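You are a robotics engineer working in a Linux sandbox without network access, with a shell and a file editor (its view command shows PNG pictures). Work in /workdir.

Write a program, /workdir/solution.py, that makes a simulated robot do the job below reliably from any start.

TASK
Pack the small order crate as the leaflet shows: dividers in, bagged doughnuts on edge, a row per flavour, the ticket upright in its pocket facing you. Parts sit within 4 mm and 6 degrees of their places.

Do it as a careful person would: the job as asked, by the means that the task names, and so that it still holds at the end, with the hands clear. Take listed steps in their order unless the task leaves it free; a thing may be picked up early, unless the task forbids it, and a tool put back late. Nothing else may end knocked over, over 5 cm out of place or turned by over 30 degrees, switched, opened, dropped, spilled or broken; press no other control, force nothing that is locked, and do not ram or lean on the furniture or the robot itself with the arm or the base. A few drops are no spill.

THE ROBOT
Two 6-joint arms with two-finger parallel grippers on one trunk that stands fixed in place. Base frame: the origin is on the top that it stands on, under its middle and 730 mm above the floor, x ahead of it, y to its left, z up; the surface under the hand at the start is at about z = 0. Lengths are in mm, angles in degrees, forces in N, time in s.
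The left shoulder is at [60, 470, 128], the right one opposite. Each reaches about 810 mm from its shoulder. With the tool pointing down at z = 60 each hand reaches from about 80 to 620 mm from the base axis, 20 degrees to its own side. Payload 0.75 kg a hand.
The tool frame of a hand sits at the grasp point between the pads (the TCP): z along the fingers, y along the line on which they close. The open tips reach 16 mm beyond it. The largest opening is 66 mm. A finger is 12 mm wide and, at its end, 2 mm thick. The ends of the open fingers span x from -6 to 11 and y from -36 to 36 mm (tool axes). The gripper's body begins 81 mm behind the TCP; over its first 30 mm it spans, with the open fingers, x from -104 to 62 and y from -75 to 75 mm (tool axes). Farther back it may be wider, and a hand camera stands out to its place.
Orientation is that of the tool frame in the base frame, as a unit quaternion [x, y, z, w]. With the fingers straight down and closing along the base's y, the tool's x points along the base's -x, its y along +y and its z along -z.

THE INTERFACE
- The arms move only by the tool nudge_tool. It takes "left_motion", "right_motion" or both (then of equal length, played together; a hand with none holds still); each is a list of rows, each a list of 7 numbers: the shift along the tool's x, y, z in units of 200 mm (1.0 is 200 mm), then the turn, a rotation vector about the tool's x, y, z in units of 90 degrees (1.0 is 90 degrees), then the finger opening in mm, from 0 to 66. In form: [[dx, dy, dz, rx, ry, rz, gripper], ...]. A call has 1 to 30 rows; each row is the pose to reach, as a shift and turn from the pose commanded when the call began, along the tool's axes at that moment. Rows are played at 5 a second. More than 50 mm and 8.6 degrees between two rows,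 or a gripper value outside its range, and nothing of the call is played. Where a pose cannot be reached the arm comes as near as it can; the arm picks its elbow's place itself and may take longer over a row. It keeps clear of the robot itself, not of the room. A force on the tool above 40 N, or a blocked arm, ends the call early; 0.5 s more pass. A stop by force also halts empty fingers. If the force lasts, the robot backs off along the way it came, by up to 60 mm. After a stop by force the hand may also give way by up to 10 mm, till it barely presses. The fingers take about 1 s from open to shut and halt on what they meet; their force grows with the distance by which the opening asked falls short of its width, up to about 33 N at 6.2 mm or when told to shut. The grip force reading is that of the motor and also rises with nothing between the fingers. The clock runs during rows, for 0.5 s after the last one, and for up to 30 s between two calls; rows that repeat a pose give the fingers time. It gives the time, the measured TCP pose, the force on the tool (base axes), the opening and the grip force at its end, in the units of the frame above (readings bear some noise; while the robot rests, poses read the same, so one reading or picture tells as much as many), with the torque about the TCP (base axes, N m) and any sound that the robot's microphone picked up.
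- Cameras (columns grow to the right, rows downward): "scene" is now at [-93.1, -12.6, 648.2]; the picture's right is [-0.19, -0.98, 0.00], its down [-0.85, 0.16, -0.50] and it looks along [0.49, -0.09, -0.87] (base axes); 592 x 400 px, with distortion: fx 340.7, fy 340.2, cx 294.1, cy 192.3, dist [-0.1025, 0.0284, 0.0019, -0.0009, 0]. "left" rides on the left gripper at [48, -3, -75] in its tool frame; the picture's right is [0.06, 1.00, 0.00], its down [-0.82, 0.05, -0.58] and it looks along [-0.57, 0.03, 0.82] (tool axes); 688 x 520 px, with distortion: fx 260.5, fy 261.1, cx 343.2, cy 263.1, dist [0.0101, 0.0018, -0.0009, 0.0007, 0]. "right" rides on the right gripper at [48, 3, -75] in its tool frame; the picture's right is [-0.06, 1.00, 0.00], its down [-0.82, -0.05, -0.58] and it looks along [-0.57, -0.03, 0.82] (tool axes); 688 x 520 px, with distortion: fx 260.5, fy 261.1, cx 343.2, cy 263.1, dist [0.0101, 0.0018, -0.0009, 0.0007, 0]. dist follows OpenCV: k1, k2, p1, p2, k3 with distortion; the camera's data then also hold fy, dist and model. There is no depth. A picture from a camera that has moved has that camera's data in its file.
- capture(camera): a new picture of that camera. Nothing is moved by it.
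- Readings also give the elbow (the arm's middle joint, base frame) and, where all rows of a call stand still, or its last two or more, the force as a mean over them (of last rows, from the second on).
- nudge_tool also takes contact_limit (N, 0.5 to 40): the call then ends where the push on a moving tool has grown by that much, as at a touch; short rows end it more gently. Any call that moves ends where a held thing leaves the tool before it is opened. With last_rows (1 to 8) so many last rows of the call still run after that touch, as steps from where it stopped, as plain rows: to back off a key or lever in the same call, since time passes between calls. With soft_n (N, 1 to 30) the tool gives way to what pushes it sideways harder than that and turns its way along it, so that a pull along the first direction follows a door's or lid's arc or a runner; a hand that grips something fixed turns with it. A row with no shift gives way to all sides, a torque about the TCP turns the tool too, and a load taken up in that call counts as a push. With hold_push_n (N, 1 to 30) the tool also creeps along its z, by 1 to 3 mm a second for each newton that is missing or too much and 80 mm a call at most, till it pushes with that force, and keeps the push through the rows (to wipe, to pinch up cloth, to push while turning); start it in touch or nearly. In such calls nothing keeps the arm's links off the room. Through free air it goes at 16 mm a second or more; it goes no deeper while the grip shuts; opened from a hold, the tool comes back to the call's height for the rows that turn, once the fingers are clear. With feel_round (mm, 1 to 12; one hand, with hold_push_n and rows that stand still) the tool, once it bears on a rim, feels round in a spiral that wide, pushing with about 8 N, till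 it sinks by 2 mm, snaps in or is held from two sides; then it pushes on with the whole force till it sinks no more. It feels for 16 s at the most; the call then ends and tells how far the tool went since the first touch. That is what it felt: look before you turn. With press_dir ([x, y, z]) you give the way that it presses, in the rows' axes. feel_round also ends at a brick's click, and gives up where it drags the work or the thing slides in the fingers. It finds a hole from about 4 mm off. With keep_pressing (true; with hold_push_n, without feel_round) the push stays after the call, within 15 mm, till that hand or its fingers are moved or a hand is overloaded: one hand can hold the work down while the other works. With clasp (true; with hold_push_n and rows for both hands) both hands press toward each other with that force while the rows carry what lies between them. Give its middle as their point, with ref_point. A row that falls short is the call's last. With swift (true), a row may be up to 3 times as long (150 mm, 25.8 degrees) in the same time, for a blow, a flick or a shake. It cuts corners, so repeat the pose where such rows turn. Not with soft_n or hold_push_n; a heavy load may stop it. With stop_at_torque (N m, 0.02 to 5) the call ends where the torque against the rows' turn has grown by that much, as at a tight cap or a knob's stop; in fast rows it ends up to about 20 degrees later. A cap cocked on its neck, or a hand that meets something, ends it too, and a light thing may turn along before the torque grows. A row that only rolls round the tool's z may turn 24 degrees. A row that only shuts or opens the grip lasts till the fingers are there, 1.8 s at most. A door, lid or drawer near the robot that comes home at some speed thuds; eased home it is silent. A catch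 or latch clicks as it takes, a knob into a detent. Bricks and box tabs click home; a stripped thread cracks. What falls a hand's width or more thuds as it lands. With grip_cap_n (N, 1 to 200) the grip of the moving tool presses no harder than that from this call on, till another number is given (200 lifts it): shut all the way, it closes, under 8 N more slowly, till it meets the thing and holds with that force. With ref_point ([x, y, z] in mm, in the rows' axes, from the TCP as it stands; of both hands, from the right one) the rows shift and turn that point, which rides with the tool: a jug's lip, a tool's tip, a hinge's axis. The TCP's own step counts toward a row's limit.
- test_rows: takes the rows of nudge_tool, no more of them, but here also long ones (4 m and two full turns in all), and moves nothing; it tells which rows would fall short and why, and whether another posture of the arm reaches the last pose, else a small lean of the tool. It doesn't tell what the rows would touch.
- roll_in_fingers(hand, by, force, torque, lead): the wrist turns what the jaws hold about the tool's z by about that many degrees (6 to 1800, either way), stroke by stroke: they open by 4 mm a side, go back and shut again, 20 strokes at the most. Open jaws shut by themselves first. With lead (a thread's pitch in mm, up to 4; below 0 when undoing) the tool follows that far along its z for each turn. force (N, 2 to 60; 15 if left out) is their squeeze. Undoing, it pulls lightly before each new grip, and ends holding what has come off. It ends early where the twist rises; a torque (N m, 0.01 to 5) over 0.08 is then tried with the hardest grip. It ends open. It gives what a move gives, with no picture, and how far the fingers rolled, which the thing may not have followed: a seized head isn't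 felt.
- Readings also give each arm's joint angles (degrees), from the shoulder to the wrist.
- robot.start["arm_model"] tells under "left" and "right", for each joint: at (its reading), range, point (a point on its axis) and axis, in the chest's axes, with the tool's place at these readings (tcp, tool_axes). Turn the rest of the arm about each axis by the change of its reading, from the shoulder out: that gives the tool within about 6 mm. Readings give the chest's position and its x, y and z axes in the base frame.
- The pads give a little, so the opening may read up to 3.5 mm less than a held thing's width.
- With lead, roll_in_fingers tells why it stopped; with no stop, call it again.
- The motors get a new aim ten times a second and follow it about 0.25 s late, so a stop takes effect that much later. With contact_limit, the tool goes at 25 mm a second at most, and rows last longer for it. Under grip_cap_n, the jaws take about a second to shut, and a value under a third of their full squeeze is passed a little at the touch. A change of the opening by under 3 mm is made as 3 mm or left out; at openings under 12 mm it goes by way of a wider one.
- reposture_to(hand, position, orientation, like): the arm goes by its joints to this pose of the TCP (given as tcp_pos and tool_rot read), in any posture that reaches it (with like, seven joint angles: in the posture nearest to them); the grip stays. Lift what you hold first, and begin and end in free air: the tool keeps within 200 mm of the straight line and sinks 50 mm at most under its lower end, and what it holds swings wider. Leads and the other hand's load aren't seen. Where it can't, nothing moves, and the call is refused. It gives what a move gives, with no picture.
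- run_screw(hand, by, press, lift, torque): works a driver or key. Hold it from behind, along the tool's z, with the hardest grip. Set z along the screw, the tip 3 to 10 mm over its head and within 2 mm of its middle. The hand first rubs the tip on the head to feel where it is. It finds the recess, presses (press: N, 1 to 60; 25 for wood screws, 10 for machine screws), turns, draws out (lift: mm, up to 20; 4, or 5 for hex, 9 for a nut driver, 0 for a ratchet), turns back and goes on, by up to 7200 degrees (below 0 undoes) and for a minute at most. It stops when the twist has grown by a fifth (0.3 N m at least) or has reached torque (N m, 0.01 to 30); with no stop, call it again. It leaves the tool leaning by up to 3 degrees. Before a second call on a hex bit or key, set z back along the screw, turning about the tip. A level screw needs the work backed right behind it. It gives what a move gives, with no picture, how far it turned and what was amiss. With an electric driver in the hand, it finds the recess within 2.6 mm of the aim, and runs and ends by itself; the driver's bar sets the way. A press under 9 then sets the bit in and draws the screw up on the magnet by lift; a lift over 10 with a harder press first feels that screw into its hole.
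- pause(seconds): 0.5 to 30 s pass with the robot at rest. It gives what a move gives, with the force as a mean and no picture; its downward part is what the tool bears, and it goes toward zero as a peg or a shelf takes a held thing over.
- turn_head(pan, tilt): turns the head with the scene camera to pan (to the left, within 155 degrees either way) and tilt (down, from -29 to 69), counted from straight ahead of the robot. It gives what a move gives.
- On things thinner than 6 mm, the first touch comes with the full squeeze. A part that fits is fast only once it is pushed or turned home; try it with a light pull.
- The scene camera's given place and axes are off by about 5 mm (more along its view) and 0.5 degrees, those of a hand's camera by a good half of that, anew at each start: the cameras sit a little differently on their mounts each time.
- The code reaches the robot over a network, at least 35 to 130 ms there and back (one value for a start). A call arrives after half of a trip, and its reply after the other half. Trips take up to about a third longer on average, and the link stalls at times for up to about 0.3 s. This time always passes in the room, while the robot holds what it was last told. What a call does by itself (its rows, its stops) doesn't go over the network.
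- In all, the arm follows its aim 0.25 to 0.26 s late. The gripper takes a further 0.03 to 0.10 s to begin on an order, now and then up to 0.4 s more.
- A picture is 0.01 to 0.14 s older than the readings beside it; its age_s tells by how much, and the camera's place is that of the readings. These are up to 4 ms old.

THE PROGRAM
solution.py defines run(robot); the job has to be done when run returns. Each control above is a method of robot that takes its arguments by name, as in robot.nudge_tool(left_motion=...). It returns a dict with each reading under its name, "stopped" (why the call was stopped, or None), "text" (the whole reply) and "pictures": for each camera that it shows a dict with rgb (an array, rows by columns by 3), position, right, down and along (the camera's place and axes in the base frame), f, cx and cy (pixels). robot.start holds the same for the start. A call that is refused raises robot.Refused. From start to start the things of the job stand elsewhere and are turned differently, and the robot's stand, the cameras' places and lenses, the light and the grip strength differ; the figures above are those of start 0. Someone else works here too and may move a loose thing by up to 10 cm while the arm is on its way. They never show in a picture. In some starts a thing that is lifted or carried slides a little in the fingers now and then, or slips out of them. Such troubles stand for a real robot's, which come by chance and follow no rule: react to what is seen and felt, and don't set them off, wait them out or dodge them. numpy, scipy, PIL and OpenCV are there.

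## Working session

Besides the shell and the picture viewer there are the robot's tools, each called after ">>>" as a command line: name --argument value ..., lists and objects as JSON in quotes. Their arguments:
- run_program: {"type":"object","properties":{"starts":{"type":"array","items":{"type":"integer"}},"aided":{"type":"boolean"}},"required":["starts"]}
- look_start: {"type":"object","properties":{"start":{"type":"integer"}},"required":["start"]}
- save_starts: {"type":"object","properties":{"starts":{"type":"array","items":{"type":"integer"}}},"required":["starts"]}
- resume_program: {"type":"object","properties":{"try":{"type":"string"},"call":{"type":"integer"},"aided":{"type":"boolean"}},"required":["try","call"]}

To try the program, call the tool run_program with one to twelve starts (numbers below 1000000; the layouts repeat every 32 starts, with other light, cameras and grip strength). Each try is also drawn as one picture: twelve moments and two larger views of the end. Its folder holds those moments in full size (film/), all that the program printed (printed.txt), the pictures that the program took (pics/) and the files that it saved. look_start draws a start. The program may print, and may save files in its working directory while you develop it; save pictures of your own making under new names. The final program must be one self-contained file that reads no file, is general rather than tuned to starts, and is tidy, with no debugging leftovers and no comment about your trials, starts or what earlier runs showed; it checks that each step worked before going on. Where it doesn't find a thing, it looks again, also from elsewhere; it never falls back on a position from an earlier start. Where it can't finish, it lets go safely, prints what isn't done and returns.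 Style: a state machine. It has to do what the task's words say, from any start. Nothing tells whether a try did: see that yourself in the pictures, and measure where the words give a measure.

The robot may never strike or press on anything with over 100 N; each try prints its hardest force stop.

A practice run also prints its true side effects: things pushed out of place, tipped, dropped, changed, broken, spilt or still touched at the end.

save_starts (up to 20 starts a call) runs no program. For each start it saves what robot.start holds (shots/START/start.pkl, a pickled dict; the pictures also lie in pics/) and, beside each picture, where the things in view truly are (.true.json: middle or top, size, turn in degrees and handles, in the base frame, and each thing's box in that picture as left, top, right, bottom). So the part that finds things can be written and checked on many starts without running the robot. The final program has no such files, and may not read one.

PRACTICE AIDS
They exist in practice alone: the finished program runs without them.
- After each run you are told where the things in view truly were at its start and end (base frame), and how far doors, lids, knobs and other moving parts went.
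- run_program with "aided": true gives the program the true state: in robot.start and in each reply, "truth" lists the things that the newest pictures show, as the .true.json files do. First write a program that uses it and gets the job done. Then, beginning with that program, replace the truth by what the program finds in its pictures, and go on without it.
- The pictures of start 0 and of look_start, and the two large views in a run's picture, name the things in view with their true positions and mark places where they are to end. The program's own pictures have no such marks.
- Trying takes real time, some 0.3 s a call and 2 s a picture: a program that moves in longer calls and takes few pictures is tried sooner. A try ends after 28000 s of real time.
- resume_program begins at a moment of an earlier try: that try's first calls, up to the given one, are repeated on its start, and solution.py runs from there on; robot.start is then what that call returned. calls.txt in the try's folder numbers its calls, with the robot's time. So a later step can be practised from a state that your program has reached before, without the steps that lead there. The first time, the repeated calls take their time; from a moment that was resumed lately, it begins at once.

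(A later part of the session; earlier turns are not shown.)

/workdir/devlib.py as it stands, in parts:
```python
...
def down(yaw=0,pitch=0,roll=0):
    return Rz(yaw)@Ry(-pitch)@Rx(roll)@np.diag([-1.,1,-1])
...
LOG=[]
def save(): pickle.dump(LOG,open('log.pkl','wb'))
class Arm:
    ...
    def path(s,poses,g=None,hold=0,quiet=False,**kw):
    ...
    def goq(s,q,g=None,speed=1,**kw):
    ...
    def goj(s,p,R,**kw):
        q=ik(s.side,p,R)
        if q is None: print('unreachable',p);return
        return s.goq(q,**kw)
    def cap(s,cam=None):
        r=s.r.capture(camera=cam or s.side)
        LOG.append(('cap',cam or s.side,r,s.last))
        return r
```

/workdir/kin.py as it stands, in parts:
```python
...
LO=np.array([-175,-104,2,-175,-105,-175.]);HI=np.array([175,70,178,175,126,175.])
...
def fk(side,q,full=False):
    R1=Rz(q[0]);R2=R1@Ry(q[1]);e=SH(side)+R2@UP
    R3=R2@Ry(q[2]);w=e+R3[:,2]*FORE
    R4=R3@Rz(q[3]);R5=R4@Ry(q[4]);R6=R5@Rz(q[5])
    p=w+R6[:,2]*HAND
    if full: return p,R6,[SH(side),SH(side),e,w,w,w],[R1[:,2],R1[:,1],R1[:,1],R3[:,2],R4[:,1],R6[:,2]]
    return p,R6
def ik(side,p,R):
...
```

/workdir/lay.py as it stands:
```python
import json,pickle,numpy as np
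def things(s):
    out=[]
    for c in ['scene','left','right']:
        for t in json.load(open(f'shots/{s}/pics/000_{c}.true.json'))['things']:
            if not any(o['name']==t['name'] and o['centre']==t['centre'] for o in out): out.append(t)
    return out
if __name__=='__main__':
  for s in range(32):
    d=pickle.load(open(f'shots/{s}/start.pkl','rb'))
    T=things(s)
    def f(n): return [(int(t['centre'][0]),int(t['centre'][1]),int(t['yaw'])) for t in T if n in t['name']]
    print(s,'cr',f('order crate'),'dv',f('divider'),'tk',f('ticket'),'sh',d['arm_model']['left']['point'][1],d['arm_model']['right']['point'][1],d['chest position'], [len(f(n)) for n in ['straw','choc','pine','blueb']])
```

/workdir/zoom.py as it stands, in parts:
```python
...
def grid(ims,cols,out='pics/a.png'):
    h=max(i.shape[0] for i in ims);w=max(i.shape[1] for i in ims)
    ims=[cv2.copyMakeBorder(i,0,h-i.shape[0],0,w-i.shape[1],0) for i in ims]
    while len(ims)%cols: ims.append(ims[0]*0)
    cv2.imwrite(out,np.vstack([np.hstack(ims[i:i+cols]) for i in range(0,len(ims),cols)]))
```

View /workdir/start0/pics/000_scene.png

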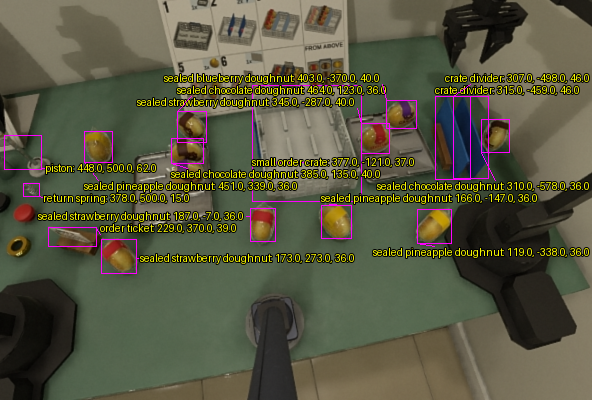

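```bash
cd /workdir && cat mont.py zoom.py && python lay.py && python mont.py pics/a.png 4 0.55 rot runs/008_start7/pics/0{07,10,12,15,17,19,22,24,26,29,31,34}_left.png
```

```text
import sys,cv2,numpy as np
# mont.py out cols scale [rot] files...
out,cols,sc=sys.argv[1],int(sys.argv[2]),float(sys.argv[3])
fs=sys.argv[4:]; rot=False
if fs[0]=='rot': rot=True; fs=fs[1:]
ims=[]
for f in fs:
    im=cv2.imread(f)
    if rot: im=im[::-1,::-1]
    im=cv2.resize(im,None,fx=sc,fy=sc,interpolation=cv2.INTER_CUBIC if sc>1 else cv2.INTER_AREA)
    cv2.putText(im,f.split('/')[-1],(3,14),0,0.5,(255,255,0))
    ims.append(im)
h=max(i.shape[0] for i in ims);w=max(i.shape[1] for i in ims)
ims=[cv2.copyMakeBorder(i,0,h-i.shape[0],0,w-i.shape[1],0) for i in ims]
while len(ims)%cols: ims.append(ims[0]*0)
cv2.imwrite('pics/'+out+'.png',np.vstack([np.hstack(ims[i:i+cols]) for i in range(0,len(ims),cols)]))
import cv2,numpy as np
def crop(f,x0,y0,x1,y1,sc,gam=1.0):
    im=cv2.imread(f) if isinstance(f,str) else f
    im=im[y0:y1,x0:x1]
    im=cv2.resize(im,None,fx=sc,fy=sc,interpolation=cv2.INTER_CUBIC)
    im=np.clip((im/255.)**gam*255,0,255).astype(np.uint8)
    st=20 if sc<5 else 10
    for x in range(-(-x0//st)*st,x1,st): X=int((x-x0+.5)*sc);cv2.line(im,(X,0),(X,6),(0,255,255));cv2.putText(im,str(x),(X-10,18),0,.35,(0,255,255))
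    for y in range(-(-y0//st)*st,y1,st): Y=int((y-y0+.5)*sc);cv2.line(im,(0,Y),(6,Y),(0,255,255));cv2.putText(im,str(y),(8,Y+4),0,.35,(0,255,255))
    return im
def grid(ims,cols,out='pics/a.png'):
    h=max(i.shape[0] for i in ims);w=max(i.shape[1] for i in ims)
    ims=[cv2.copyMakeBorder(i,0,h-i.shape[0],0,w-i.shape[1],0) for i in ims]
    while len(ims)%cols: ims.append(ims[0]*0)
    cv2.imwrite(out,np.vstack([np.hstack(ims[i:i+cols]) for i in range(0,len(ims),cols)]))
0 cr [(377, -121, -1)] dv [(315, -459, -100), (307, -498, -100)] tk [(229, 370, -112)] sh [60.0, 470.0, 0.0] [60.0, -470.0, 0.0] [0.0, 0.1, 127.9] [3, 3, 3, 1]
1 cr [(221, 17, -179)] dv [(313, -418, -85), (316, -458, -85), (315, -438, -85)] tk [(255, 420, -104)] sh [60.0, 470.0, 0.0] [60.0, -470.0, 0.0] [0.1, -0.1, 128.1] [3, 3, 3, 2]
2 cr [(332, -70, -90)] dv [(302, -476, -91), (301, -516, -91)] tk [(302, 357, -79)] sh [60.0, 470.0, 0.0] [60.0, -470.0, 0.0] [-0.1, -0.1, 128.0] [3, 3, 3, 2]
3 cr [(212, -173, 178)] dv [(264, -593, -120), (245, -628, -120)] tk [(328, 226, -109)] sh [60.0, 470.0, 0.0] [60.0, -470.0, 0.0] [0.1, -0.0, 128.1] [3, 3, 3, 1]
4 cr [(369, -141, 174)] dv [(243, -545, -64), (260, -581, -64)] tk [(275, 260, -98)] sh [60.0, 470.0, 0.0] [60.0, -470.0, 0.0] [-0.1, -0.0, 128.0] [3, 3, 3, 1]
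5 cr [(337, -84, 84)] dv [(322, -484, -106), (311, -523, -106)] tk [(398, 344, -92)] sh [60.0, 470.0, 0.0] [60.0, -470.0, 0.0] [0.1, 0.1, 127.9] [3, 3, 3, 0]
6 cr [(349, -67, -91)] dv [(323, -447, -88), (324, -487, -88)] tk [(395, 353, -115)] sh [60.0, 470.0, 0.0] [60.0, -470.0, 0.0] [-0.1, -0.0, 128.0] [3, 3, 3, 2]
7 cr [(348, -79, -87)] dv [(307, -457, -86), (309, -497, -86)] tk [(280, 348, -94)] sh [60.0, 470.0, 0.0] [60.0, -470.0, 0.0] [0.0, 0.2, 127.9] [3, 3, 3, 0]
8 cr [(300, -71, -85)] dv [(372, -461, -76), (382, -500, -76)] tk [(262, 319, -88)] sh [60.0, 470.0, 0.0] [60.0, -470.0, 0.0] [0.1, -0.1, 128.0] [3, 3, 3, 0]
9 cr [(237, -128, 162)] dv [(367, -505, -78), (375, -544, -78)] tk [(292, 281, -87)] sh [60.0, 470.0, 0.0] [60.0, -470.0, 0.0] [0.1, 0.1, 128.0] [3, 3, 3, 0]
10 cr [(303, -48, -178)] dv [(275, -393, -90), (274, -433, -90), (275, -413, -90)] tk [(248, 382, -90)] sh [60.0, 470.0, 0.0] [60.0, -470.0, 0.0] [-0.0, -0.0, 128.0] [3, 3, 3, 1]
11 cr [(335, -58, -89)] dv [(330, -467, -61), (350, -502, -61)] tk [(342, 320, -89)] sh [60.0, 470.0, 0.0] [60.0, -470.0, 0.0] [-0.1, 0.0, 127.9] [3, 3, 3, 2]
12 cr [(301, -22, -86)] dv [(322, -435, -58), (343, -469, -58)] tk [(247, 392, -107)] sh [60.0, 470.0, 0.0] [60.0, -470.0, 0.0] [-0.0, 0.1, 127.9] [3, 3, 3, 2]
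13 cr [(367, -66, -89)] dv [(271, -458, -85), (274, -498, -85)] tk [(408, 375, -81)] sh [60.0, 470.0, 0.0] [60.0, -470.0, 0.0] [-0.0, 0.1, 127.8] [3, 3, 3, 2]
14 cr [(301, -6, 11)] dv [(328, -402, -90), (328, -442, -90), (328, -422, -90)] tk [(283, 384, -89)] sh [60.0, 470.0, 0.0] [60.0, -470.0, 0.0] [0.1, 0.0, 127.9] [3, 3, 3, 0]
15 cr [(332, -70, -90)] dv [(348, -447, -99), (342, -487, -99), (345, -467, -99)] tk [(314, 365, -80)] sh [60.0, 470.0, 0.0] [60.0, -470.0, 0.0] [0.2, -0.2, 128.2] [3, 3, 3, 1]
16 cr [(336, -32, -88)] dv [(425, -417, -88), (427, -457, -88), (426, -437, -88)] tk [(309, 406, -102)] sh [60.0, 470.0, 0.0] [60.0, -470.0, 0.0] [-0.1, -0.1, 127.8] [3, 3, 3, 2]
17 cr [(209, -47, 176)] dv [(309, -416, -65), (326, -452, -65), (317, -434, -65)] tk [(251, 363, -88)] sh [60.0, 470.0, 0.0] [60.0, -470.0, 0.0] [-0.0, 0.1, 128.1] [3, 3, 3, 1]
18 cr [(239, -183, 170)] dv [(261, -544, -95), (257, -584, -95)] tk [(193, 220, -85)] sh [60.0, 470.0, 0.0] [60.0, -470.0, 0.0] [-0.1, -0.2, 128.0] [3, 3, 3, 1]
19 cr [(332, -70, -90)] dv [(322, -444, -89), (323, -484, -89)] tk [(297, 360, -124)] sh [60.0, 470.0, 0.0] [60.0, -470.0, 0.0] [-0.1, -0.0, 127.8] [3, 3, 3, 2]
20 cr [(252, -96, -5)] dv [(367, -447, -90), (367, -487, -90)] tk [(174, 348, -75)] sh [60.0, 470.0, 0.0] [60.0, -470.0, 0.0] [-0.0, 0.1, 128.2] [3, 3, 3, 1]
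21 cr [(280, -26, -167)] dv [(415, -430, -125), (392, -463, -125)] tk [(333, 382, -74)] sh [60.0, 470.0, 0.0] [60.0, -470.0, 0.0] [-0.0, 0.1, 128.1] [3, 3, 3, 1]
22 cr [(354, -58, -85)] dv [(403, -437, -86), (405, -477, -86)] tk [(405, 347, -114)] sh [60.0, 470.0, 0.0] [60.0, -470.0, 0.0] [-0.1, 0.0, 127.9] [3, 3, 3, 2]
23 cr [(180, -279, -17)] dv [(237, -689, -87), (239, -729, -87)] tk [(308, 183, -81)] sh [60.0, 470.0, 0.0] [60.0, -470.0, 0.0] [-0.1, 0.0, 127.8] [3, 3, 3, 1]
24 cr [(203, -9, 87)] dv [(377, -431, -115), (360, -467, -115)] tk [(324, 430, -90)] sh [60.0, 470.0, 0.0] [60.0, -470.0, 0.0] [-0.0, 0.1, 128.1] [3, 3, 3, 1]
25 cr [(316, -61, -90)] dv [(327, -468, -70), (340, -505, -70)] tk [(328, 352, -87)] sh [60.0, 470.0, 0.0] [60.0, -470.0, 0.0] [-0.1, -0.1, 128.0] [3, 3, 3, 1]
26 cr [(335, -72, -88)] dv [(360, -455, -86), (363, -495, -86), (361, -475, -86)] tk [(211, 354, -87)] sh [60.0, 470.0, 0.0] [60.0, -470.0, 0.0] [0.1, 0.0, 128.0] [3, 3, 3, 2]
27 cr [(220, -81, 175)] dv [(386, -455, -80), (393, -494, -80)] tk [(289, 376, -107)] sh [60.0, 470.0, 0.0] [60.0, -470.0, 0.0] [-0.1, -0.1, 128.0] [3, 3, 3, 2]
28 cr [(359, -281, -89)] dv [(328, -652, -90), (328, -692, -90)] tk [(298, 132, -90)] sh [60.0, 470.0, 0.0] [60.0, -470.0, 0.0] [-0.0, 0.0, 128.1] [3, 3, 3, 0]
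29 cr [(332, -70, -90)] dv [(359, -489, -60), (379, -524, -60)] tk [(292, 346, -96)] sh [60.0, 470.0, 0.0] [60.0, -470.0, 0.0] [-0.1, 0.1, 128.0] [3, 3, 3, 2]
30 cr [(293, -133, -89)] dv [(307, -515, -77), (316, -554, -77)] tk [(256, 326, -109)] sh [60.0, 470.0, 0.0] [60.0, -470.0, 0.0] [0.1, 0.1, 128.2] [3, 3, 3, 0]
31 cr [(304, -84, 6)] dv [(374, -481, -103), (365, -520, -103)] tk [(342, 333, -61)] sh [60.0, 470.0, 0.0] [60.0, -470.0, 0.0] [-0.1, 0.0, 128.0] [3, 3, 3, 2]
```

```bash
cd /workdir && python mont.py a 4 0.55 rot runs/008_start7/pics/0{07,10,12,15,17,19,22,24,26,29,31,34}_left.png; python - <<'E'
import json
d=json.load(open('shots/0/pics/000_scene.true.json'))
print(d.keys())
for t in d['things'][:30]: print({k:v for k,v in t.items() if k!='box'})
E
```

```text
dict_keys(['time_s', 'things'])
{'name': 'small order crate', 'centre': [377.0, -121.0, 37.0], 'size': [250.0, 200.0, 73.0], 'yaw': -1.0, 'tilt': 0, 'foot_top_z': [0.0, 73.0]}
{'name': 'sealed strawberry doughnut', 'centre': [173.0, 273.0, 36.0], 'size': [72.0, 41.0, 72.0], 'yaw': 36.0, 'tilt': 0, 'foot_top_z': [0.0, 72.0]}
{'name': 'sealed strawberry doughnut', 'centre': [187.0, -7.0, 36.0], 'size': [72.0, 41.0, 72.0], 'yaw': -21.0, 'tilt': 0, 'foot_top_z': [0.0, 72.0]}
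{'name': 'sealed strawberry doughnut', 'centre': [345.0, -287.0, 40.0], 'size': [72.0, 41.0, 72.0], 'yaw': -89.0, 'tilt': 0, 'foot_top_z': [4.0, 76.0]}
{'name': 'sealed chocolate doughnut', 'centre': [464.0, 123.0, 36.0], 'size': [72.0, 41.0, 72.0], 'yaw': -135.0, 'tilt': 0, 'foot_top_z': [0.0, 72.0]}
{'name': 'sealed chocolate doughnut', 'centre': [385.0, 135.0, 40.0], 'size': [72.0, 41.0, 72.0], 'yaw': -90.0, 'tilt': 0, 'foot_top_z': [4.0, 76.0]}
{'name': 'sealed chocolate doughnut', 'centre': [310.0, -578.0, 36.0], 'size': [72.0, 41.0, 72.0], 'yaw': 148.0, 'tilt': 0, 'foot_top_z': [0.0, 72.0]}
{'name': 'sealed pineapple doughnut', 'centre': [451.0, 339.0, 36.0], 'size': [72.0, 41.0, 72.0], 'yaw': -1.0, 'tilt': 0, 'foot_top_z': [0.0, 72.0]}
{'name': 'sealed pineapple doughnut', 'centre': [166.0, -147.0, 36.0], 'size': [72.0, 41.0, 72.0], 'yaw': -153.0, 'tilt': 0, 'foot_top_z': [0.0, 72.0]}
{'name': 'sealed pineapple doughnut', 'centre': [119.0, -338.0, 36.0], 'size': [72.0, 41.0, 72.0], 'yaw': -62.0, 'tilt': 0, 'foot_top_z': [0.0, 72.0]}
{'name': 'crate divider', 'centre': [315.0, -459.0, 46.0], 'size': [4.0, 185.0, 76.0], 'yaw': -100.0, 'tilt': 0, 'foot_top_z': [8.0, 84.0]}
{'name': 'crate divider', 'centre': [307.0, -498.0, 46.0], 'size': [4.0, 185.0, 76.0], 'yaw': -100.0, 'tilt': 0, 'foot_top_z': [8.0, 84.0]}
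{'name': 'order ticket', 'centre': [229.0, 370.0, 39.0], 'size': [70.0, 2.0, 62.0], 'yaw': -112.0, 'tilt': 0, 'foot_top_z': [8.0, 70.0]}
{'name': 'piston', 'centre': [448.0, 500.0, 62.0], 'size': [26.0, 26.0, 115.0], 'yaw': -90.0, 'tilt': 0, 'foot_top_z': [4.0, 119.0]}
{'name': 'return spring', 'centre': [378.0, 500.0, 15.0], 'size': [18.0, 18.0, 30.0], 'yaw': -90.0, 'tilt': 0, 'foot_top_z': [0.0, 30.0]}
{'name': 'sealed blueberry doughnut', 'centre': [403.0, -370.0, 40.0], 'size': [72.0, 41.0, 72.0], 'yaw': -89.0, 'tilt': 0, 'foot_top_z': [4.0, 76.0]}
```

View /workdir/pics/a.png

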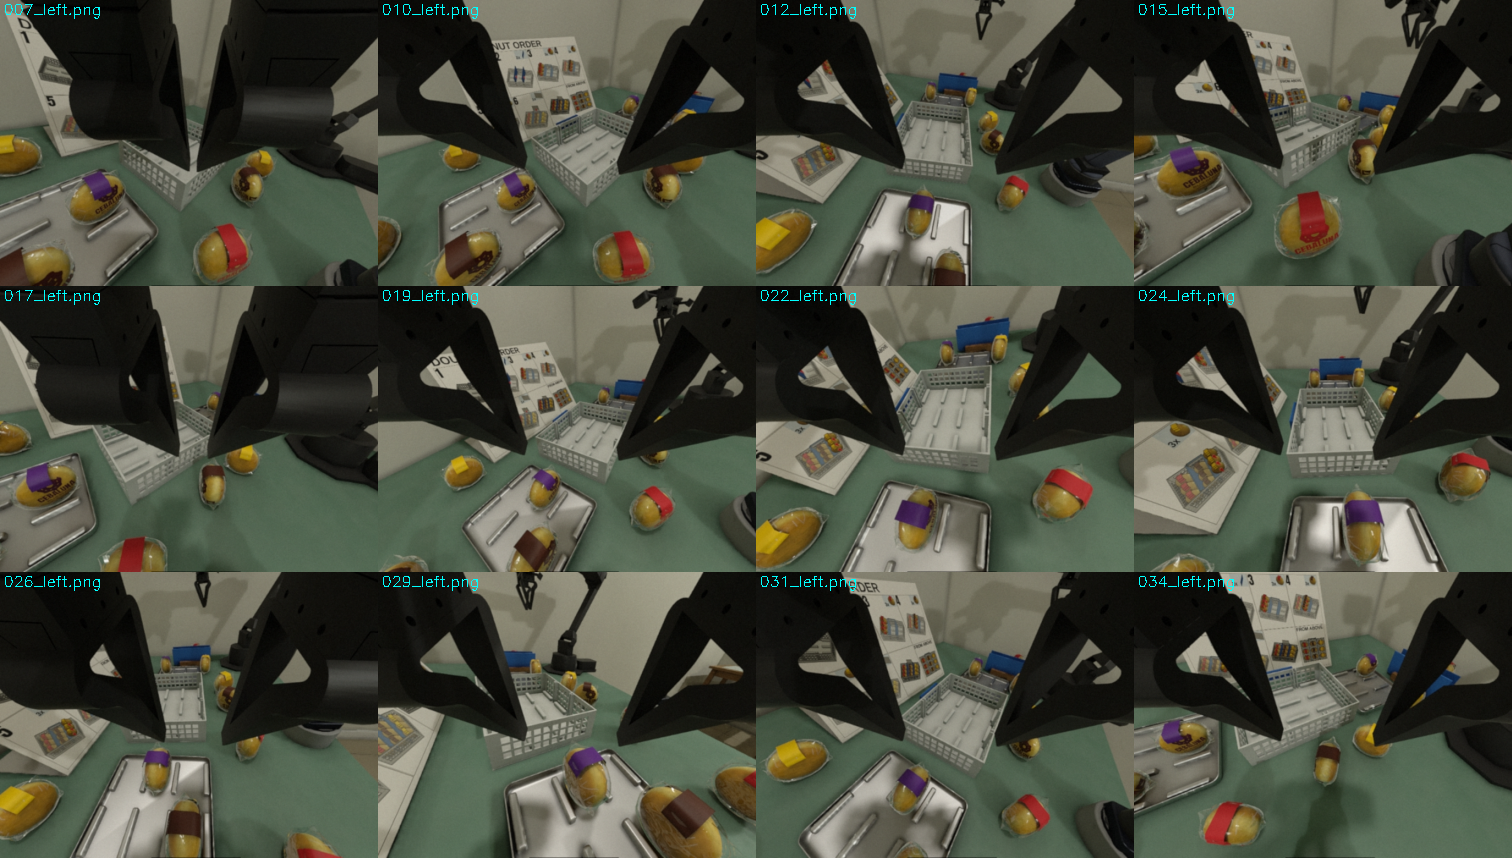

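```bash
cd /workdir && python mont.py a 4 0.66 $(for s in 1 3 5 9 12 17 18 21 23 24 28 30; do echo shots/$s/pics/000_scene.png; done); python - <<'E'
from lay import *
from collections import Counter
c=Counter()
for s in range(32):
    for t in things(s): c[(t['name'],tuple(t['size']))]+=1
print(c)
E
```

```text
Counter({('sealed strawberry doughnut', (72.0, 41.0, 72.0)): 96, ('sealed chocolate doughnut', (72.0, 41.0, 72.0)): 96, ('sealed pineapple doughnut', (72.0, 41.0, 72.0)): 96, ('crate divider', (4.0, 185.0, 76.0)): 64, ('sealed blueberry doughnut', (72.0, 41.0, 72.0)): 38, ('small order crate', (250.0, 200.0, 73.0)): 32, ('order ticket', (70.0, 2.0, 62.0)): 32, ('ribbed steel tray', (172.0, 190.0, 16.0)): 17, ('piston', (26.0, 26.0, 115.0)): 12, ('pump barrel', (38.0, 38.0, 75.0)): 8, ('return spring', (18.0, 18.0, 30.0)): 7, ('divider holder', (75.0, 120.0, 26.0)): 7, ('plunger knob', (40.0, 40.0, 29.0)): 2, ('leaflet', (420.0, 193.0, 265.0)): 2, ('barrel cap', (48.0, 48.0, 16.0)): 1, ('filler base', (240.0, 120.0, 61.0)): 1, ('piston holder', (52.0, 52.0, 22.0)): 1})
```

View /workdir/pics/a.png

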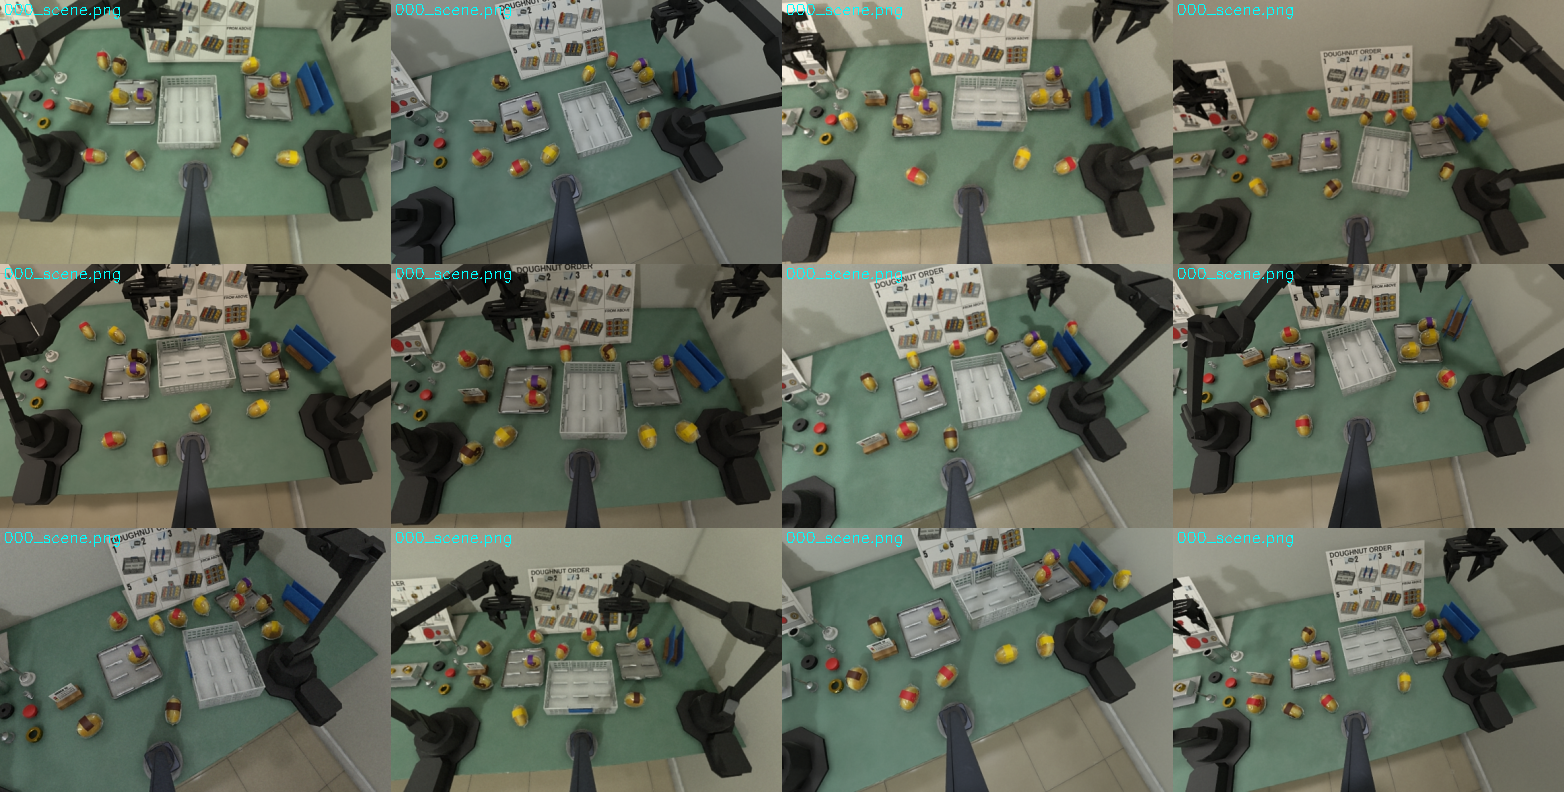

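```bash
cd /workdir && cat > solution.py <<'E'
import sys; sys.path.insert(0,'/workdir')
from devlib import *
def run(robot):
  try:
    LOG.append(('start',robot.start))
    A=dict(left=Arm(robot,'left'),right=Arm(robot,'right'))
    cr=[t for t in robot.start['truth'] if 'order crate' in t['name']][0];c=np.array(cr['centre'],float)*[1,1,0]
    rng=np.random.default_rng(int(c[0]))
    q=dict(quiet=True)
    park=lambda s:A[s].goj([330,470 if s=='left' else -440,260],down(0),**q)
    park('left');park('right');A['left'].cap('scene')
    for s,a in A.items():
        n=0;sg=1 if s=='left' else -1
        while n<22:
            p=np.array([rng.uniform(150,420),rng.uniform(-380,300),rng.uniform(160,290)])
            yaw=rng.uniform(-180,180);R=down(yaw,rng.uniform(-30,35),rng.uniform(-15,15));Q=ik(s,p,R)
            if Q is None or (Q<LO+8).any() or (Q>HI-8).any() or Q[2]<35 or Q[2]>135 or Q[4]<25: continue
            v=R.T@(c+[0,0,40]-p)-[48,0,-75]
            if not(-8<np.degrees(np.arctan2(-v[0],v[2]))<16 and abs(v[1]/v[2])<.5): continue
            a.goq(Q,hold=3,g=66 if n%4 else [4,20,41,53,30,12][n//4],**q);a.cap();n+=1
            if n%7==0:
                for d in(1,-1):
                    a.goq(Q+d*np.array([3,0,0,5,5,5]),**q);a.goq(Q,hold=3,**q);a.cap()
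        a.goj([300,sg*50,190],down(-sg*90,10),g=66,**q)
        for k in range(3):
            q0=ik(s,[rng.uniform(220,340),sg*rng.uniform(40,140),170],down(-sg*90,rng.uniform(0,20)))
            a.goq(q0,**q)
            for mode,(amp,nr) in enumerate([(1,2),(1,5)]):
                for rep in range(4):
                    tgt=q0+rng.normal(size=6)*.2
                    det=np.array([1,3,2,1.5,-2,1.5])*amp
                    poses=[fk(s,tgt-det*.5)]+[fk(s,tgt-det)]*2+[fk(s,tgt-det*(1-(i+1)/nr)) for i in range(nr)]
                    r=a.path(poses,hold=1,**q);LOG.append(('rep',s,k,mode,tgt,r))
                    if rep==3:
                        for t in(1,2): LOG.append(('rep',s,k,10*t+mode,tgt,robot.pause(seconds=t)))
        park(s)
  finally: save()
E
```

```text
(no output)
```

>>> run_program --starts '[8,12]' --aided true

```text
start 8: the program ran to its end; ended at 395 s after 217 calls; force stops 0; side effects: none; picture: runs/009_start8/film.png
truly, at the start (base frame, mm): small order crate middle [300.0, -71.0, 37.0], turned -85.0 degrees; sealed strawberry doughnut middle [453.0, -75.0, 36.0], turned 91.0 degrees; sealed strawberry doughnut middle [474.0, 364.0, 36.0], turned 104.0 degrees; sealed strawberry doughnut middle [78.0, -221.0, 36.0], turned 141.0 degrees; sealed chocolate doughnut middle [131.0, 74.0, 36.0], turned -54.0 degrees; sealed chocolate doughnut middle [275.0, 418.0, 36.0], turned 45.0 degrees; sealed chocolate doughnut middle [189.0, -374.0, 36.0], turned 149.0 degrees; sealed pineapple doughnut middle [486.0, 201.0, 36.0], turned -61.0 degrees; sealed pineapple doughnut middle [271.0, -275.0, 40.0], turned -90.0 degrees; sealed pineapple doughnut middle [328.0, -359.0, 40.0], turned -90.0 degrees; crate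 divider middle [372.0, -461.0, 46.0], turned -76.0 degrees; crate divider middle [382.0, -500.0, 46.0], turned -76.0 degrees; order ticket middle [262.0, 319.0, 39.0], turned -88.0 degrees; piston middle [448.0, 500.0, 62.0], turned -90.0 degrees; return spring middle [378.0, 500.0, 15.0], turned -90.0 degrees; plunger knob middle [316.0, 500.0, 15.0], turned -90.0 degrees
truly, at the end (base frame, mm): small order crate middle [300.0, -71.0, 37.0], turned -85.0 degrees; sealed strawberry doughnut middle [453.0, -75.0, 36.0], turned 91.0 degrees; sealed strawberry doughnut middle [474.0, 364.0, 36.0], turned 104.0 degrees; sealed strawberry doughnut middle [78.0, -221.0, 36.0], turned 141.0 degrees; sealed chocolate doughnut middle [131.0, 74.0, 36.0], turned -54.0 degrees; sealed chocolate doughnut middle [275.0, 418.0, 36.0], turned 45.0 degrees; sealed chocolate doughnut middle [189.0, -374.0, 36.0], turned 149.0 degrees; sealed pineapple doughnut middle [486.0, 201.0, 36.0], turned -61.0 degrees; sealed pineapple doughnut middle [271.0, -275.0, 40.0], turned -90.0 degrees; sealed pineapple doughnut middle [328.0, -359.0, 40.0], turned -90.0 degrees; crate divider middle [372.0, -461.0, 46.0], turned -76.0 degrees; crate divider middle [382.0, -500.0, 46.0], turned -76.0 degrees; order ticket middle [262.0, 319.0, 39.0], turned -88.0 degrees; sealed blueberry doughnut middle [385.0, -359.0, 40.0], turned -90.0 degrees; plunger knob middle [316.0, 500.0, 15.0], turned -90.0 degrees; divider holder middle [377.0, -480.0, 13.0], turned -76.0 degrees

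start 12: the program ran to its end; ended at 427 s after 220 calls; force stops 0; side effects: none; picture: runs/009_start12/film.png
truly, at the start (base frame, mm): small order crate middle [301.0, -22.0, 37.0], turned -86.0 degrees; sealed strawberry doughnut middle [488.0, 402.0, 36.0], turned -144.0 degrees; sealed strawberry doughnut middle [39.0, 241.0, 36.0], turned -72.0 degrees; sealed strawberry doughnut middle [397.0, -208.0, 36.0], turned 99.0 degrees; sealed chocolate doughnut middle [-8.0, 95.0, 36.0], turned 8.0 degrees; sealed chocolate doughnut middle [335.0, 185.0, 40.0], turned -90.0 degrees; sealed chocolate doughnut middle [221.0, -309.0, 40.0], turned -90.0 degrees; sealed pineapple doughnut middle [451.0, 276.0, 36.0], turned -125.0 degrees; sealed pineapple doughnut middle [110.0, -30.0, 36.0], turned 118.0 degrees; sealed pineapple doughnut middle [112.0, -218.0, 36.0], turned -71.0 degrees; crate divider middle [322.0, -435.0, 46.0], turned -58.0 degrees; crate divider middle [343.0, -469.0, 46.0], turned -58.0 degrees; order ticket middle [247.0, 392.0, 39.0], turned -107.0 degrees; sealed blueberry doughnut middle [278.0, 185.0, 40.0], turned -90.0 degrees; sealed blueberry doughnut middle [335.0, -309.0, 40.0], turned -90.0 degrees; ribbed steel tray middle [278.0, -267.0, 8.0], turned -90.0 degrees
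truly, at the end (base frame, mm): small order crate middle [301.0, -22.0, 37.0], turned -86.0 degrees; sealed strawberry doughnut middle [488.0, 402.0, 36.0], turned -144.0 degrees; sealed strawberry doughnut middle [39.0, 241.0, 36.0], turned -72.0 degrees; sealed strawberry doughnut middle [397.0, -208.0, 36.0], turned 99.0 degrees; sealed chocolate doughnut middle [-8.0, 95.0, 36.0], turned 8.0 degrees; sealed chocolate doughnut middle [335.0, 185.0, 40.0], turned -90.0 degrees; sealed chocolate doughnut middle [221.0, -309.0, 40.0], turned -90.0 degrees; sealed pineapple doughnut middle [451.0, 276.0, 36.0], turned -125.0 degrees; sealed pineapple doughnut middle [110.0, -30.0, 36.0], turned 118.0 degrees; sealed pineapple doughnut middle [112.0, -218.0, 36.0], turned -71.0 degrees; crate divider middle [322.0, -435.0, 46.0], turned -58.0 degrees; crate divider middle [343.0, -469.0, 46.0], turned -58.0 degrees; order ticket middle [247.0, 392.0, 39.0], turned -107.0 degrees; divider holder middle [333.0, -452.0, 13.0], turned -58.0 degrees; piston middle [398.0, 550.0, 62.0], turned -90.0 degrees; sealed blueberry doughnut middle [335.0, -309.0, 40.0], turned -90.0 degrees
```

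```bash
cd /workdir && ls runs/009_start8/pics | wc -l && cat > rep.py <<'E'
import pickle,numpy as np,sys
from kin import *
np.set_printoptions(precision=2,suppress=True,linewidth=200)
for run in ['009_start8','009_start12']:
    L=pickle.load(open(f'runs/{run}/log.pkl','rb'))
    D={}
    for e in L:
        if e[0]=='rep':
            _,s,k,mode,tgt,r=e
            q=ik(s,r[s+'_tcp_pos'],Rot.from_quat(r[s+'_tool_rot']).as_matrix())
            D.setdefault((s,k,mode),[]).append(np.r_[q-tgt,np.array(r[s+'_tcp_pos'])-fk(s,tgt)[0]])
    for k,v in D.items():
        v=np.array(v)
        if k[2]<10: print(k,v.mean(0),'sd',v.std(0,ddof=1)[[0,1,2,3,4,5,6,7,8]], 'creep',(D[(k[0],k[1],20+k[2])][0]-v[-1])[6:])
E
python rep.py
```

```text
120
('left', 0, 0) [-0.23  0.23 -0.1   0.01  0.26 -0.33 -1.62 -0.85 -1.34] sd [0.09 0.07 0.35 0.13 0.31 0.09 0.98 0.37 1.59] creep [ 0.2  0.3 -1.7]
('left', 0, 1) [-0.07  0.15  0.03 -0.02  0.27 -0.16 -1.15  0.31 -1.46] sd [0.08 0.12 0.2  0.11 0.19 0.18 0.24 0.52 0.89] creep [ 0.   0.1 -1.1]
('left', 1, 0) [-0.29  0.11  0.24 -0.11  0.08 -0.31 -2.81 -0.63 -2.2 ] sd [0.1  0.19 0.39 0.09 0.16 0.33 1.27 1.08 0.96] creep [-0.1  0.4 -1.3]
('left', 1, 1) [-0.19  0.17 -0.01 -0.06  0.25 -0.24 -1.8  -0.6  -1.29] sd [0.16 0.13 0.16 0.18 0.2  0.27 0.51 0.8  0.4 ] creep [ 0.1  0.5 -0.9]
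('left', 2, 0) [-0.19  0.17  0.03 -0.09  0.2  -0.29 -1.81 -0.13 -1.45] sd [0.13 0.18 0.16 0.18 0.1  0.11 1.03 1.07 0.55] creep [ 0.1  0.6 -1.3]
('left', 2, 1) [-0.18  0.28  0.07 -0.11 -0.03 -0.23 -1.52 -0.75 -2.43] sd [0.13 0.09 0.21 0.06 0.11 0.22 0.81 0.88 0.95] creep [ 0.5  0.5 -1.3]
('right', 0, 0) [-0.14  0.31 -0.18 -0.32  0.3  -0.16  1.78 -1.08 -1.82] sd [0.16 0.17 0.21 0.16 0.24 0.14 0.87 1.19 0.57] creep [ 0.1 -0.3 -1.6]
('right', 0, 1) [-0.13  0.16 -0.1  -0.29  0.35  0.01  1.31 -1.53 -1.14] sd [0.06 0.13 0.16 0.15 0.21 0.13 0.3  0.44 0.86] creep [-0.3  0.  -1.5]
('right', 1, 0) [ 0.06  0.03  0.15 -0.27  0.1  -0.07 -0.2  -1.1  -1.05] sd [0.07 0.25 0.43 0.07 0.32 0.05 0.82 1.55 1.39] creep [-0.6  0.  -1. ]
('right', 1, 1) [-0.15  0.07  0.06 -0.25  0.16 -0.13  1.08 -1.74 -0.85] sd [0.1  0.08 0.19 0.09 0.21 0.09 0.73 0.53 0.74] creep [-0.4  0.2 -1.3]
('right', 2, 0) [-0.12  0.04  0.36 -0.27  0.06 -0.07  0.76 -2.31 -2.46] sd [0.31 0.16 0.48 0.12 0.33 0.35 2.11 1.32 1.38] creep [-0.6  0.1 -1.7]
('right', 2, 1) [-0.07  0.15  0.22 -0.25  0.09 -0.07  0.6  -1.63 -2.56] sd [0.04 0.18 0.25 0.1  0.24 0.17 0.63 0.71 1.02] creep [-0.2 -0.1 -1.5]
('left', 0, 0) [-0.17 -0.    0.18 -0.05  0.25 -0.16 -2.02  0.89 -1.1 ] sd [0.21 0.11 0.24 0.14 0.21 0.31 1.05 1.12 1.02] creep [ 0.3  0.8 -1.3]
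('left', 0, 1) [-0.14  0.09  0.07  0.    0.13 -0.21 -1.19  0.19 -1.06] sd [0.08 0.11 0.18 0.11 0.13 0.15 0.5  0.47 0.29] creep [-0.3  0.4 -1.2]
('left', 1, 0) [-0.1   0.26 -0.09 -0.15  0.26 -0.03 -1.37 -0.27 -1.67] sd [0.06 0.07 0.1  0.09 0.16 0.18 0.35 0.32 0.29] creep [ 0.3  0.5 -1.3]
('left', 1, 1) [-0.14  0.28 -0.08  0.02  0.16 -0.18 -1.01 -0.4  -1.93] sd [0.11 0.2  0.27 0.08 0.23 0.14 0.59 0.74 0.48] creep [-0.1  0.3 -1.6]
('left', 2, 0) [-0.09  0.23  0.06  0.05  0.08  0.1  -0.71  0.06 -2.29] sd [0.09 0.25 0.31 0.04 0.2  0.22 0.82 0.81 0.43] creep [ 0.1  0.6 -1.3]
('left', 2, 1) [-0.21  0.15  0.15 -0.04 -0.01 -0.08 -1.87 -0.42 -2.06] sd [0.1  0.08 0.21 0.15 0.22 0.21 0.55 0.33 0.65] creep [ 0.2  0.2 -1.3]
('right', 0, 0) [-0.16  0.05  0.07 -0.14  0.14 -0.21  1.07 -1.39 -0.98] sd [0.11 0.15 0.19 0.11 0.18 0.13 0.87 0.22 0.36] creep [-0.4  0.  -1.4]
('right', 0, 1) [-0.12  0.04  0.14 -0.14  0.04 -0.13  0.81 -1.25 -1.21] sd [0.13 0.11 0.17 0.15 0.19 0.12 1.17 0.28 0.49] creep [-0.4  0.2 -1.1]
('right', 1, 0) [-0.17  0.2  -0.1  -0.14  0.27 -0.28  1.56 -1.02 -1.14] sd [0.13 0.11 0.22 0.18 0.17 0.25 0.94 0.75 0.55] creep [-0.8 -0.1 -2.1]
('right', 1, 1) [-0.11  0.09  0.09 -0.23  0.17 -0.27  1.19 -1.46 -1.33] sd [0.13 0.07 0.2  0.16 0.19 0.21 0.51 0.29 0.63] creep [-0.3 -0.4 -1.1]
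('right', 2, 0) [-0.19  0.01  0.23 -0.25  0.05 -0.17  1.29 -2.12 -1.63] sd [0.09 0.07 0.13 0.06 0.17 0.11 0.65 0.17 0.72] creep [-0.9  0.2 -1.7]
('right', 2, 1) [-0.09  0.12  0.07 -0.39  0.13  0.01  1.14 -1.57 -1.72] sd [0.07 0.05 0.09 0.06 0.15 0.06 0.48 0.28 0.26] creep [-0.6  0.  -1.7]
```

```bash
cd /workdir
python - <<'E'
import cv2,numpy as np,glob
np.set_printoptions(precision=2,suppress=True,linewidth=200)
def tab(f):
    im=cv2.GaussianBlur(cv2.imread(f)[...,::-1].astype(np.float32),(0,0),1.5)
    m=(im[...,1]>im[...,0]*1.17)&(im[...,1]>im[...,2]*1.06)&(im[...,1]>45)
    t=np.median(im[m],0) if m.sum()>300 else np.ones(3)
    return t,m.mean(),np.percentile(im[400:500,20:120].max(2),[50,99]) if im.shape[0]>450 else 0,im.mean()
for c in ['scene','left','right']:
    R=np.array([np.r_[t[1],t[0]/t[1],t[2]/t[1],m,k] for t,m,d,k in (tab(f'shots/{s}/pics/000_{c}.png') for s in range(32))])
    print(c,R.min(0),np.median(R,0),R.max(0))
for f in sorted(glob.glob('runs/009_start8/pics/*_left.png'))[::2]: t,m,d,k=tab(f);print(t[1].round(),t[[0,2]]/t[1],round(m,2),d,round(k))
E
python mont.py a 4 0.55 $(ls runs/009_start8/pics/*_left.png | sed -n '2,5p') $(ls runs/009_start12/pics/*_right.png | sed -n '2,5p')
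```

```text
scene [87.32  0.75  0.77  0.12 73.22] [107.15   0.8    0.83   0.3   93.67] [133.57   0.84   0.91   0.4  124.6 ]
left [52.32  0.76  0.65  0.   69.92] [102.2    0.81   0.83   0.19  90.13] [135.01   0.85   0.93   0.39 119.86]
right [69.45  0.72  0.72  0.03 63.48] [90.65  0.79  0.82  0.17 81.51] [115.35   0.84   0.9    0.28 105.4 ]
52.0 [0.84 0.65] 0.0 [ 19.22 116.91] 70
60.0 [0.85 0.66] 0.0 [ 13.83 135.39] 72
54.0 [0.84 0.66] 0.0 [ 14.82 142.79] 71
52.0 [0.85 0.62] 0.0 [19.19 78.25] 69
52.0 [0.85 0.63] 0.0 [17.15 68.81] 72
55.0 [0.84 0.63] 0.0 [ 11.6  133.69] 72
1.0 [1. 1.] 0.0 [ 14.05 177.78] 70
58.0 [0.85 0.66] 0.01 [ 17.   135.67] 73
54.0 [0.85 0.65] 0.0 [ 8.94 89.54] 60
54.0 [0.85 0.64] 0.0 [ 9.48 93.29] 62
62.0 [0.85 0.66] 0.0 [ 19.25 143.72] 79
50.0 [0.85 0.62] 0.0 [ 18.27 112.21] 68
66.0 [0.85 0.69] 0.0 [ 16.1  184.24] 78
58.0 [0.84 0.7 ] 0.0 [23.62 26.24] 62
54.0 [0.85 0.67] 0.0 [16.25 46.34] 68
```

View /workdir/pics/a.png

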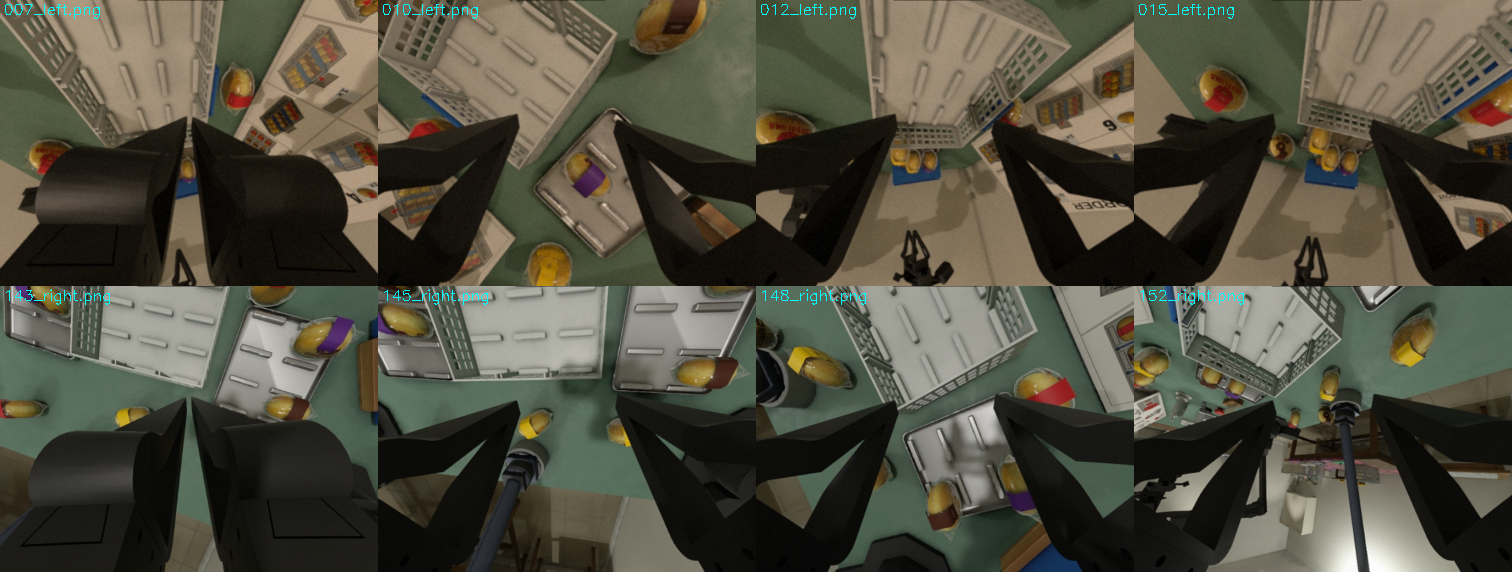

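```bash
cd /workdir && python - <<'E'
import cv2,numpy as np,glob
from zoom import grid
ims=[]
for run,c in [('009_start8','left'),('009_start8','right'),('009_start8','scene'),('009_start12','left'),('009_start12','right'),('008_start17','left'),('008_start25','left'),('008_start7','left')]:
    H=0
    for f in glob.glob(f'runs/{run}/pics/*_{c}.png'):
        im=cv2.GaussianBlur(cv2.imread(f)[...,::-1].astype(np.float32),(0,0),1.5)[::2,::2].reshape(-1,3)
        im=im[(im.max(1)>50)&(im.max(1)<245)]+8
        H=H+np.histogram2d(np.log(im[:,0]/im[:,1]),np.log(im[:,2]/im[:,1]),180,[[-1.2,1.8],[-2,1]])[0]
    v=np.log1p(H)/np.log1p(H.max());v=cv2.applyColorMap((cv2.resize(v,None,fx=2,fy=2,interpolation=0)*255).astype(np.uint8),cv2.COLORMAP_INFERNO)
    cv2.line(v,(240,0),(240,360),(0,255,0));cv2.line(v,(0,144),(360,144),(0,255,0));ims.append(v)
    G=cv2.GaussianBlur(H,(0,0),1);pk=np.argwhere((G==cv2.dilate(G,np.ones((5,5))))&(G>G.max()*.06))
    print(run,c,[(round(-1.2+(i+.5)/60,2),round(-2+(j+.5)/60,2),round(G[i,j]/G.max(),2)) for i,j in pk.tolist()])
grid(ims,4)
E
```

```text
009_start8 left [(-0.09, -0.29, np.float64(0.64)), (0.11, -0.18, np.float64(1.0))]
009_start8 right [(-0.22, -0.21, np.float64(0.36)), (-0.02, -0.09, np.float64(1.0))]
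009_start8 scene [(-0.22, -0.19, np.float64(1.0)), (-0.01, -0.11, np.float64(0.94)), (0.06, -0.23, np.float64(0.31))]
009_start12 left [(-0.24, -0.14, np.float64(0.87)), (-0.04, -0.04, np.float64(1.0))]
009_start12 right [(-0.19, -0.16, np.float64(0.85)), (-0.01, -0.06, np.float64(1.0)), (0.06, -0.23, np.float64(0.07))]
008_start17 left [(-0.16, -0.19, np.float64(0.75)), (0.06, -0.12, np.float64(1.0))]
008_start25 left [(-0.24, -0.11, np.float64(0.95)), (-0.02, -0.04, np.float64(1.0))]
008_start7 left [(-0.19, -0.21, np.float64(1.0)), (0.03, -0.14, np.float64(0.78))]
```

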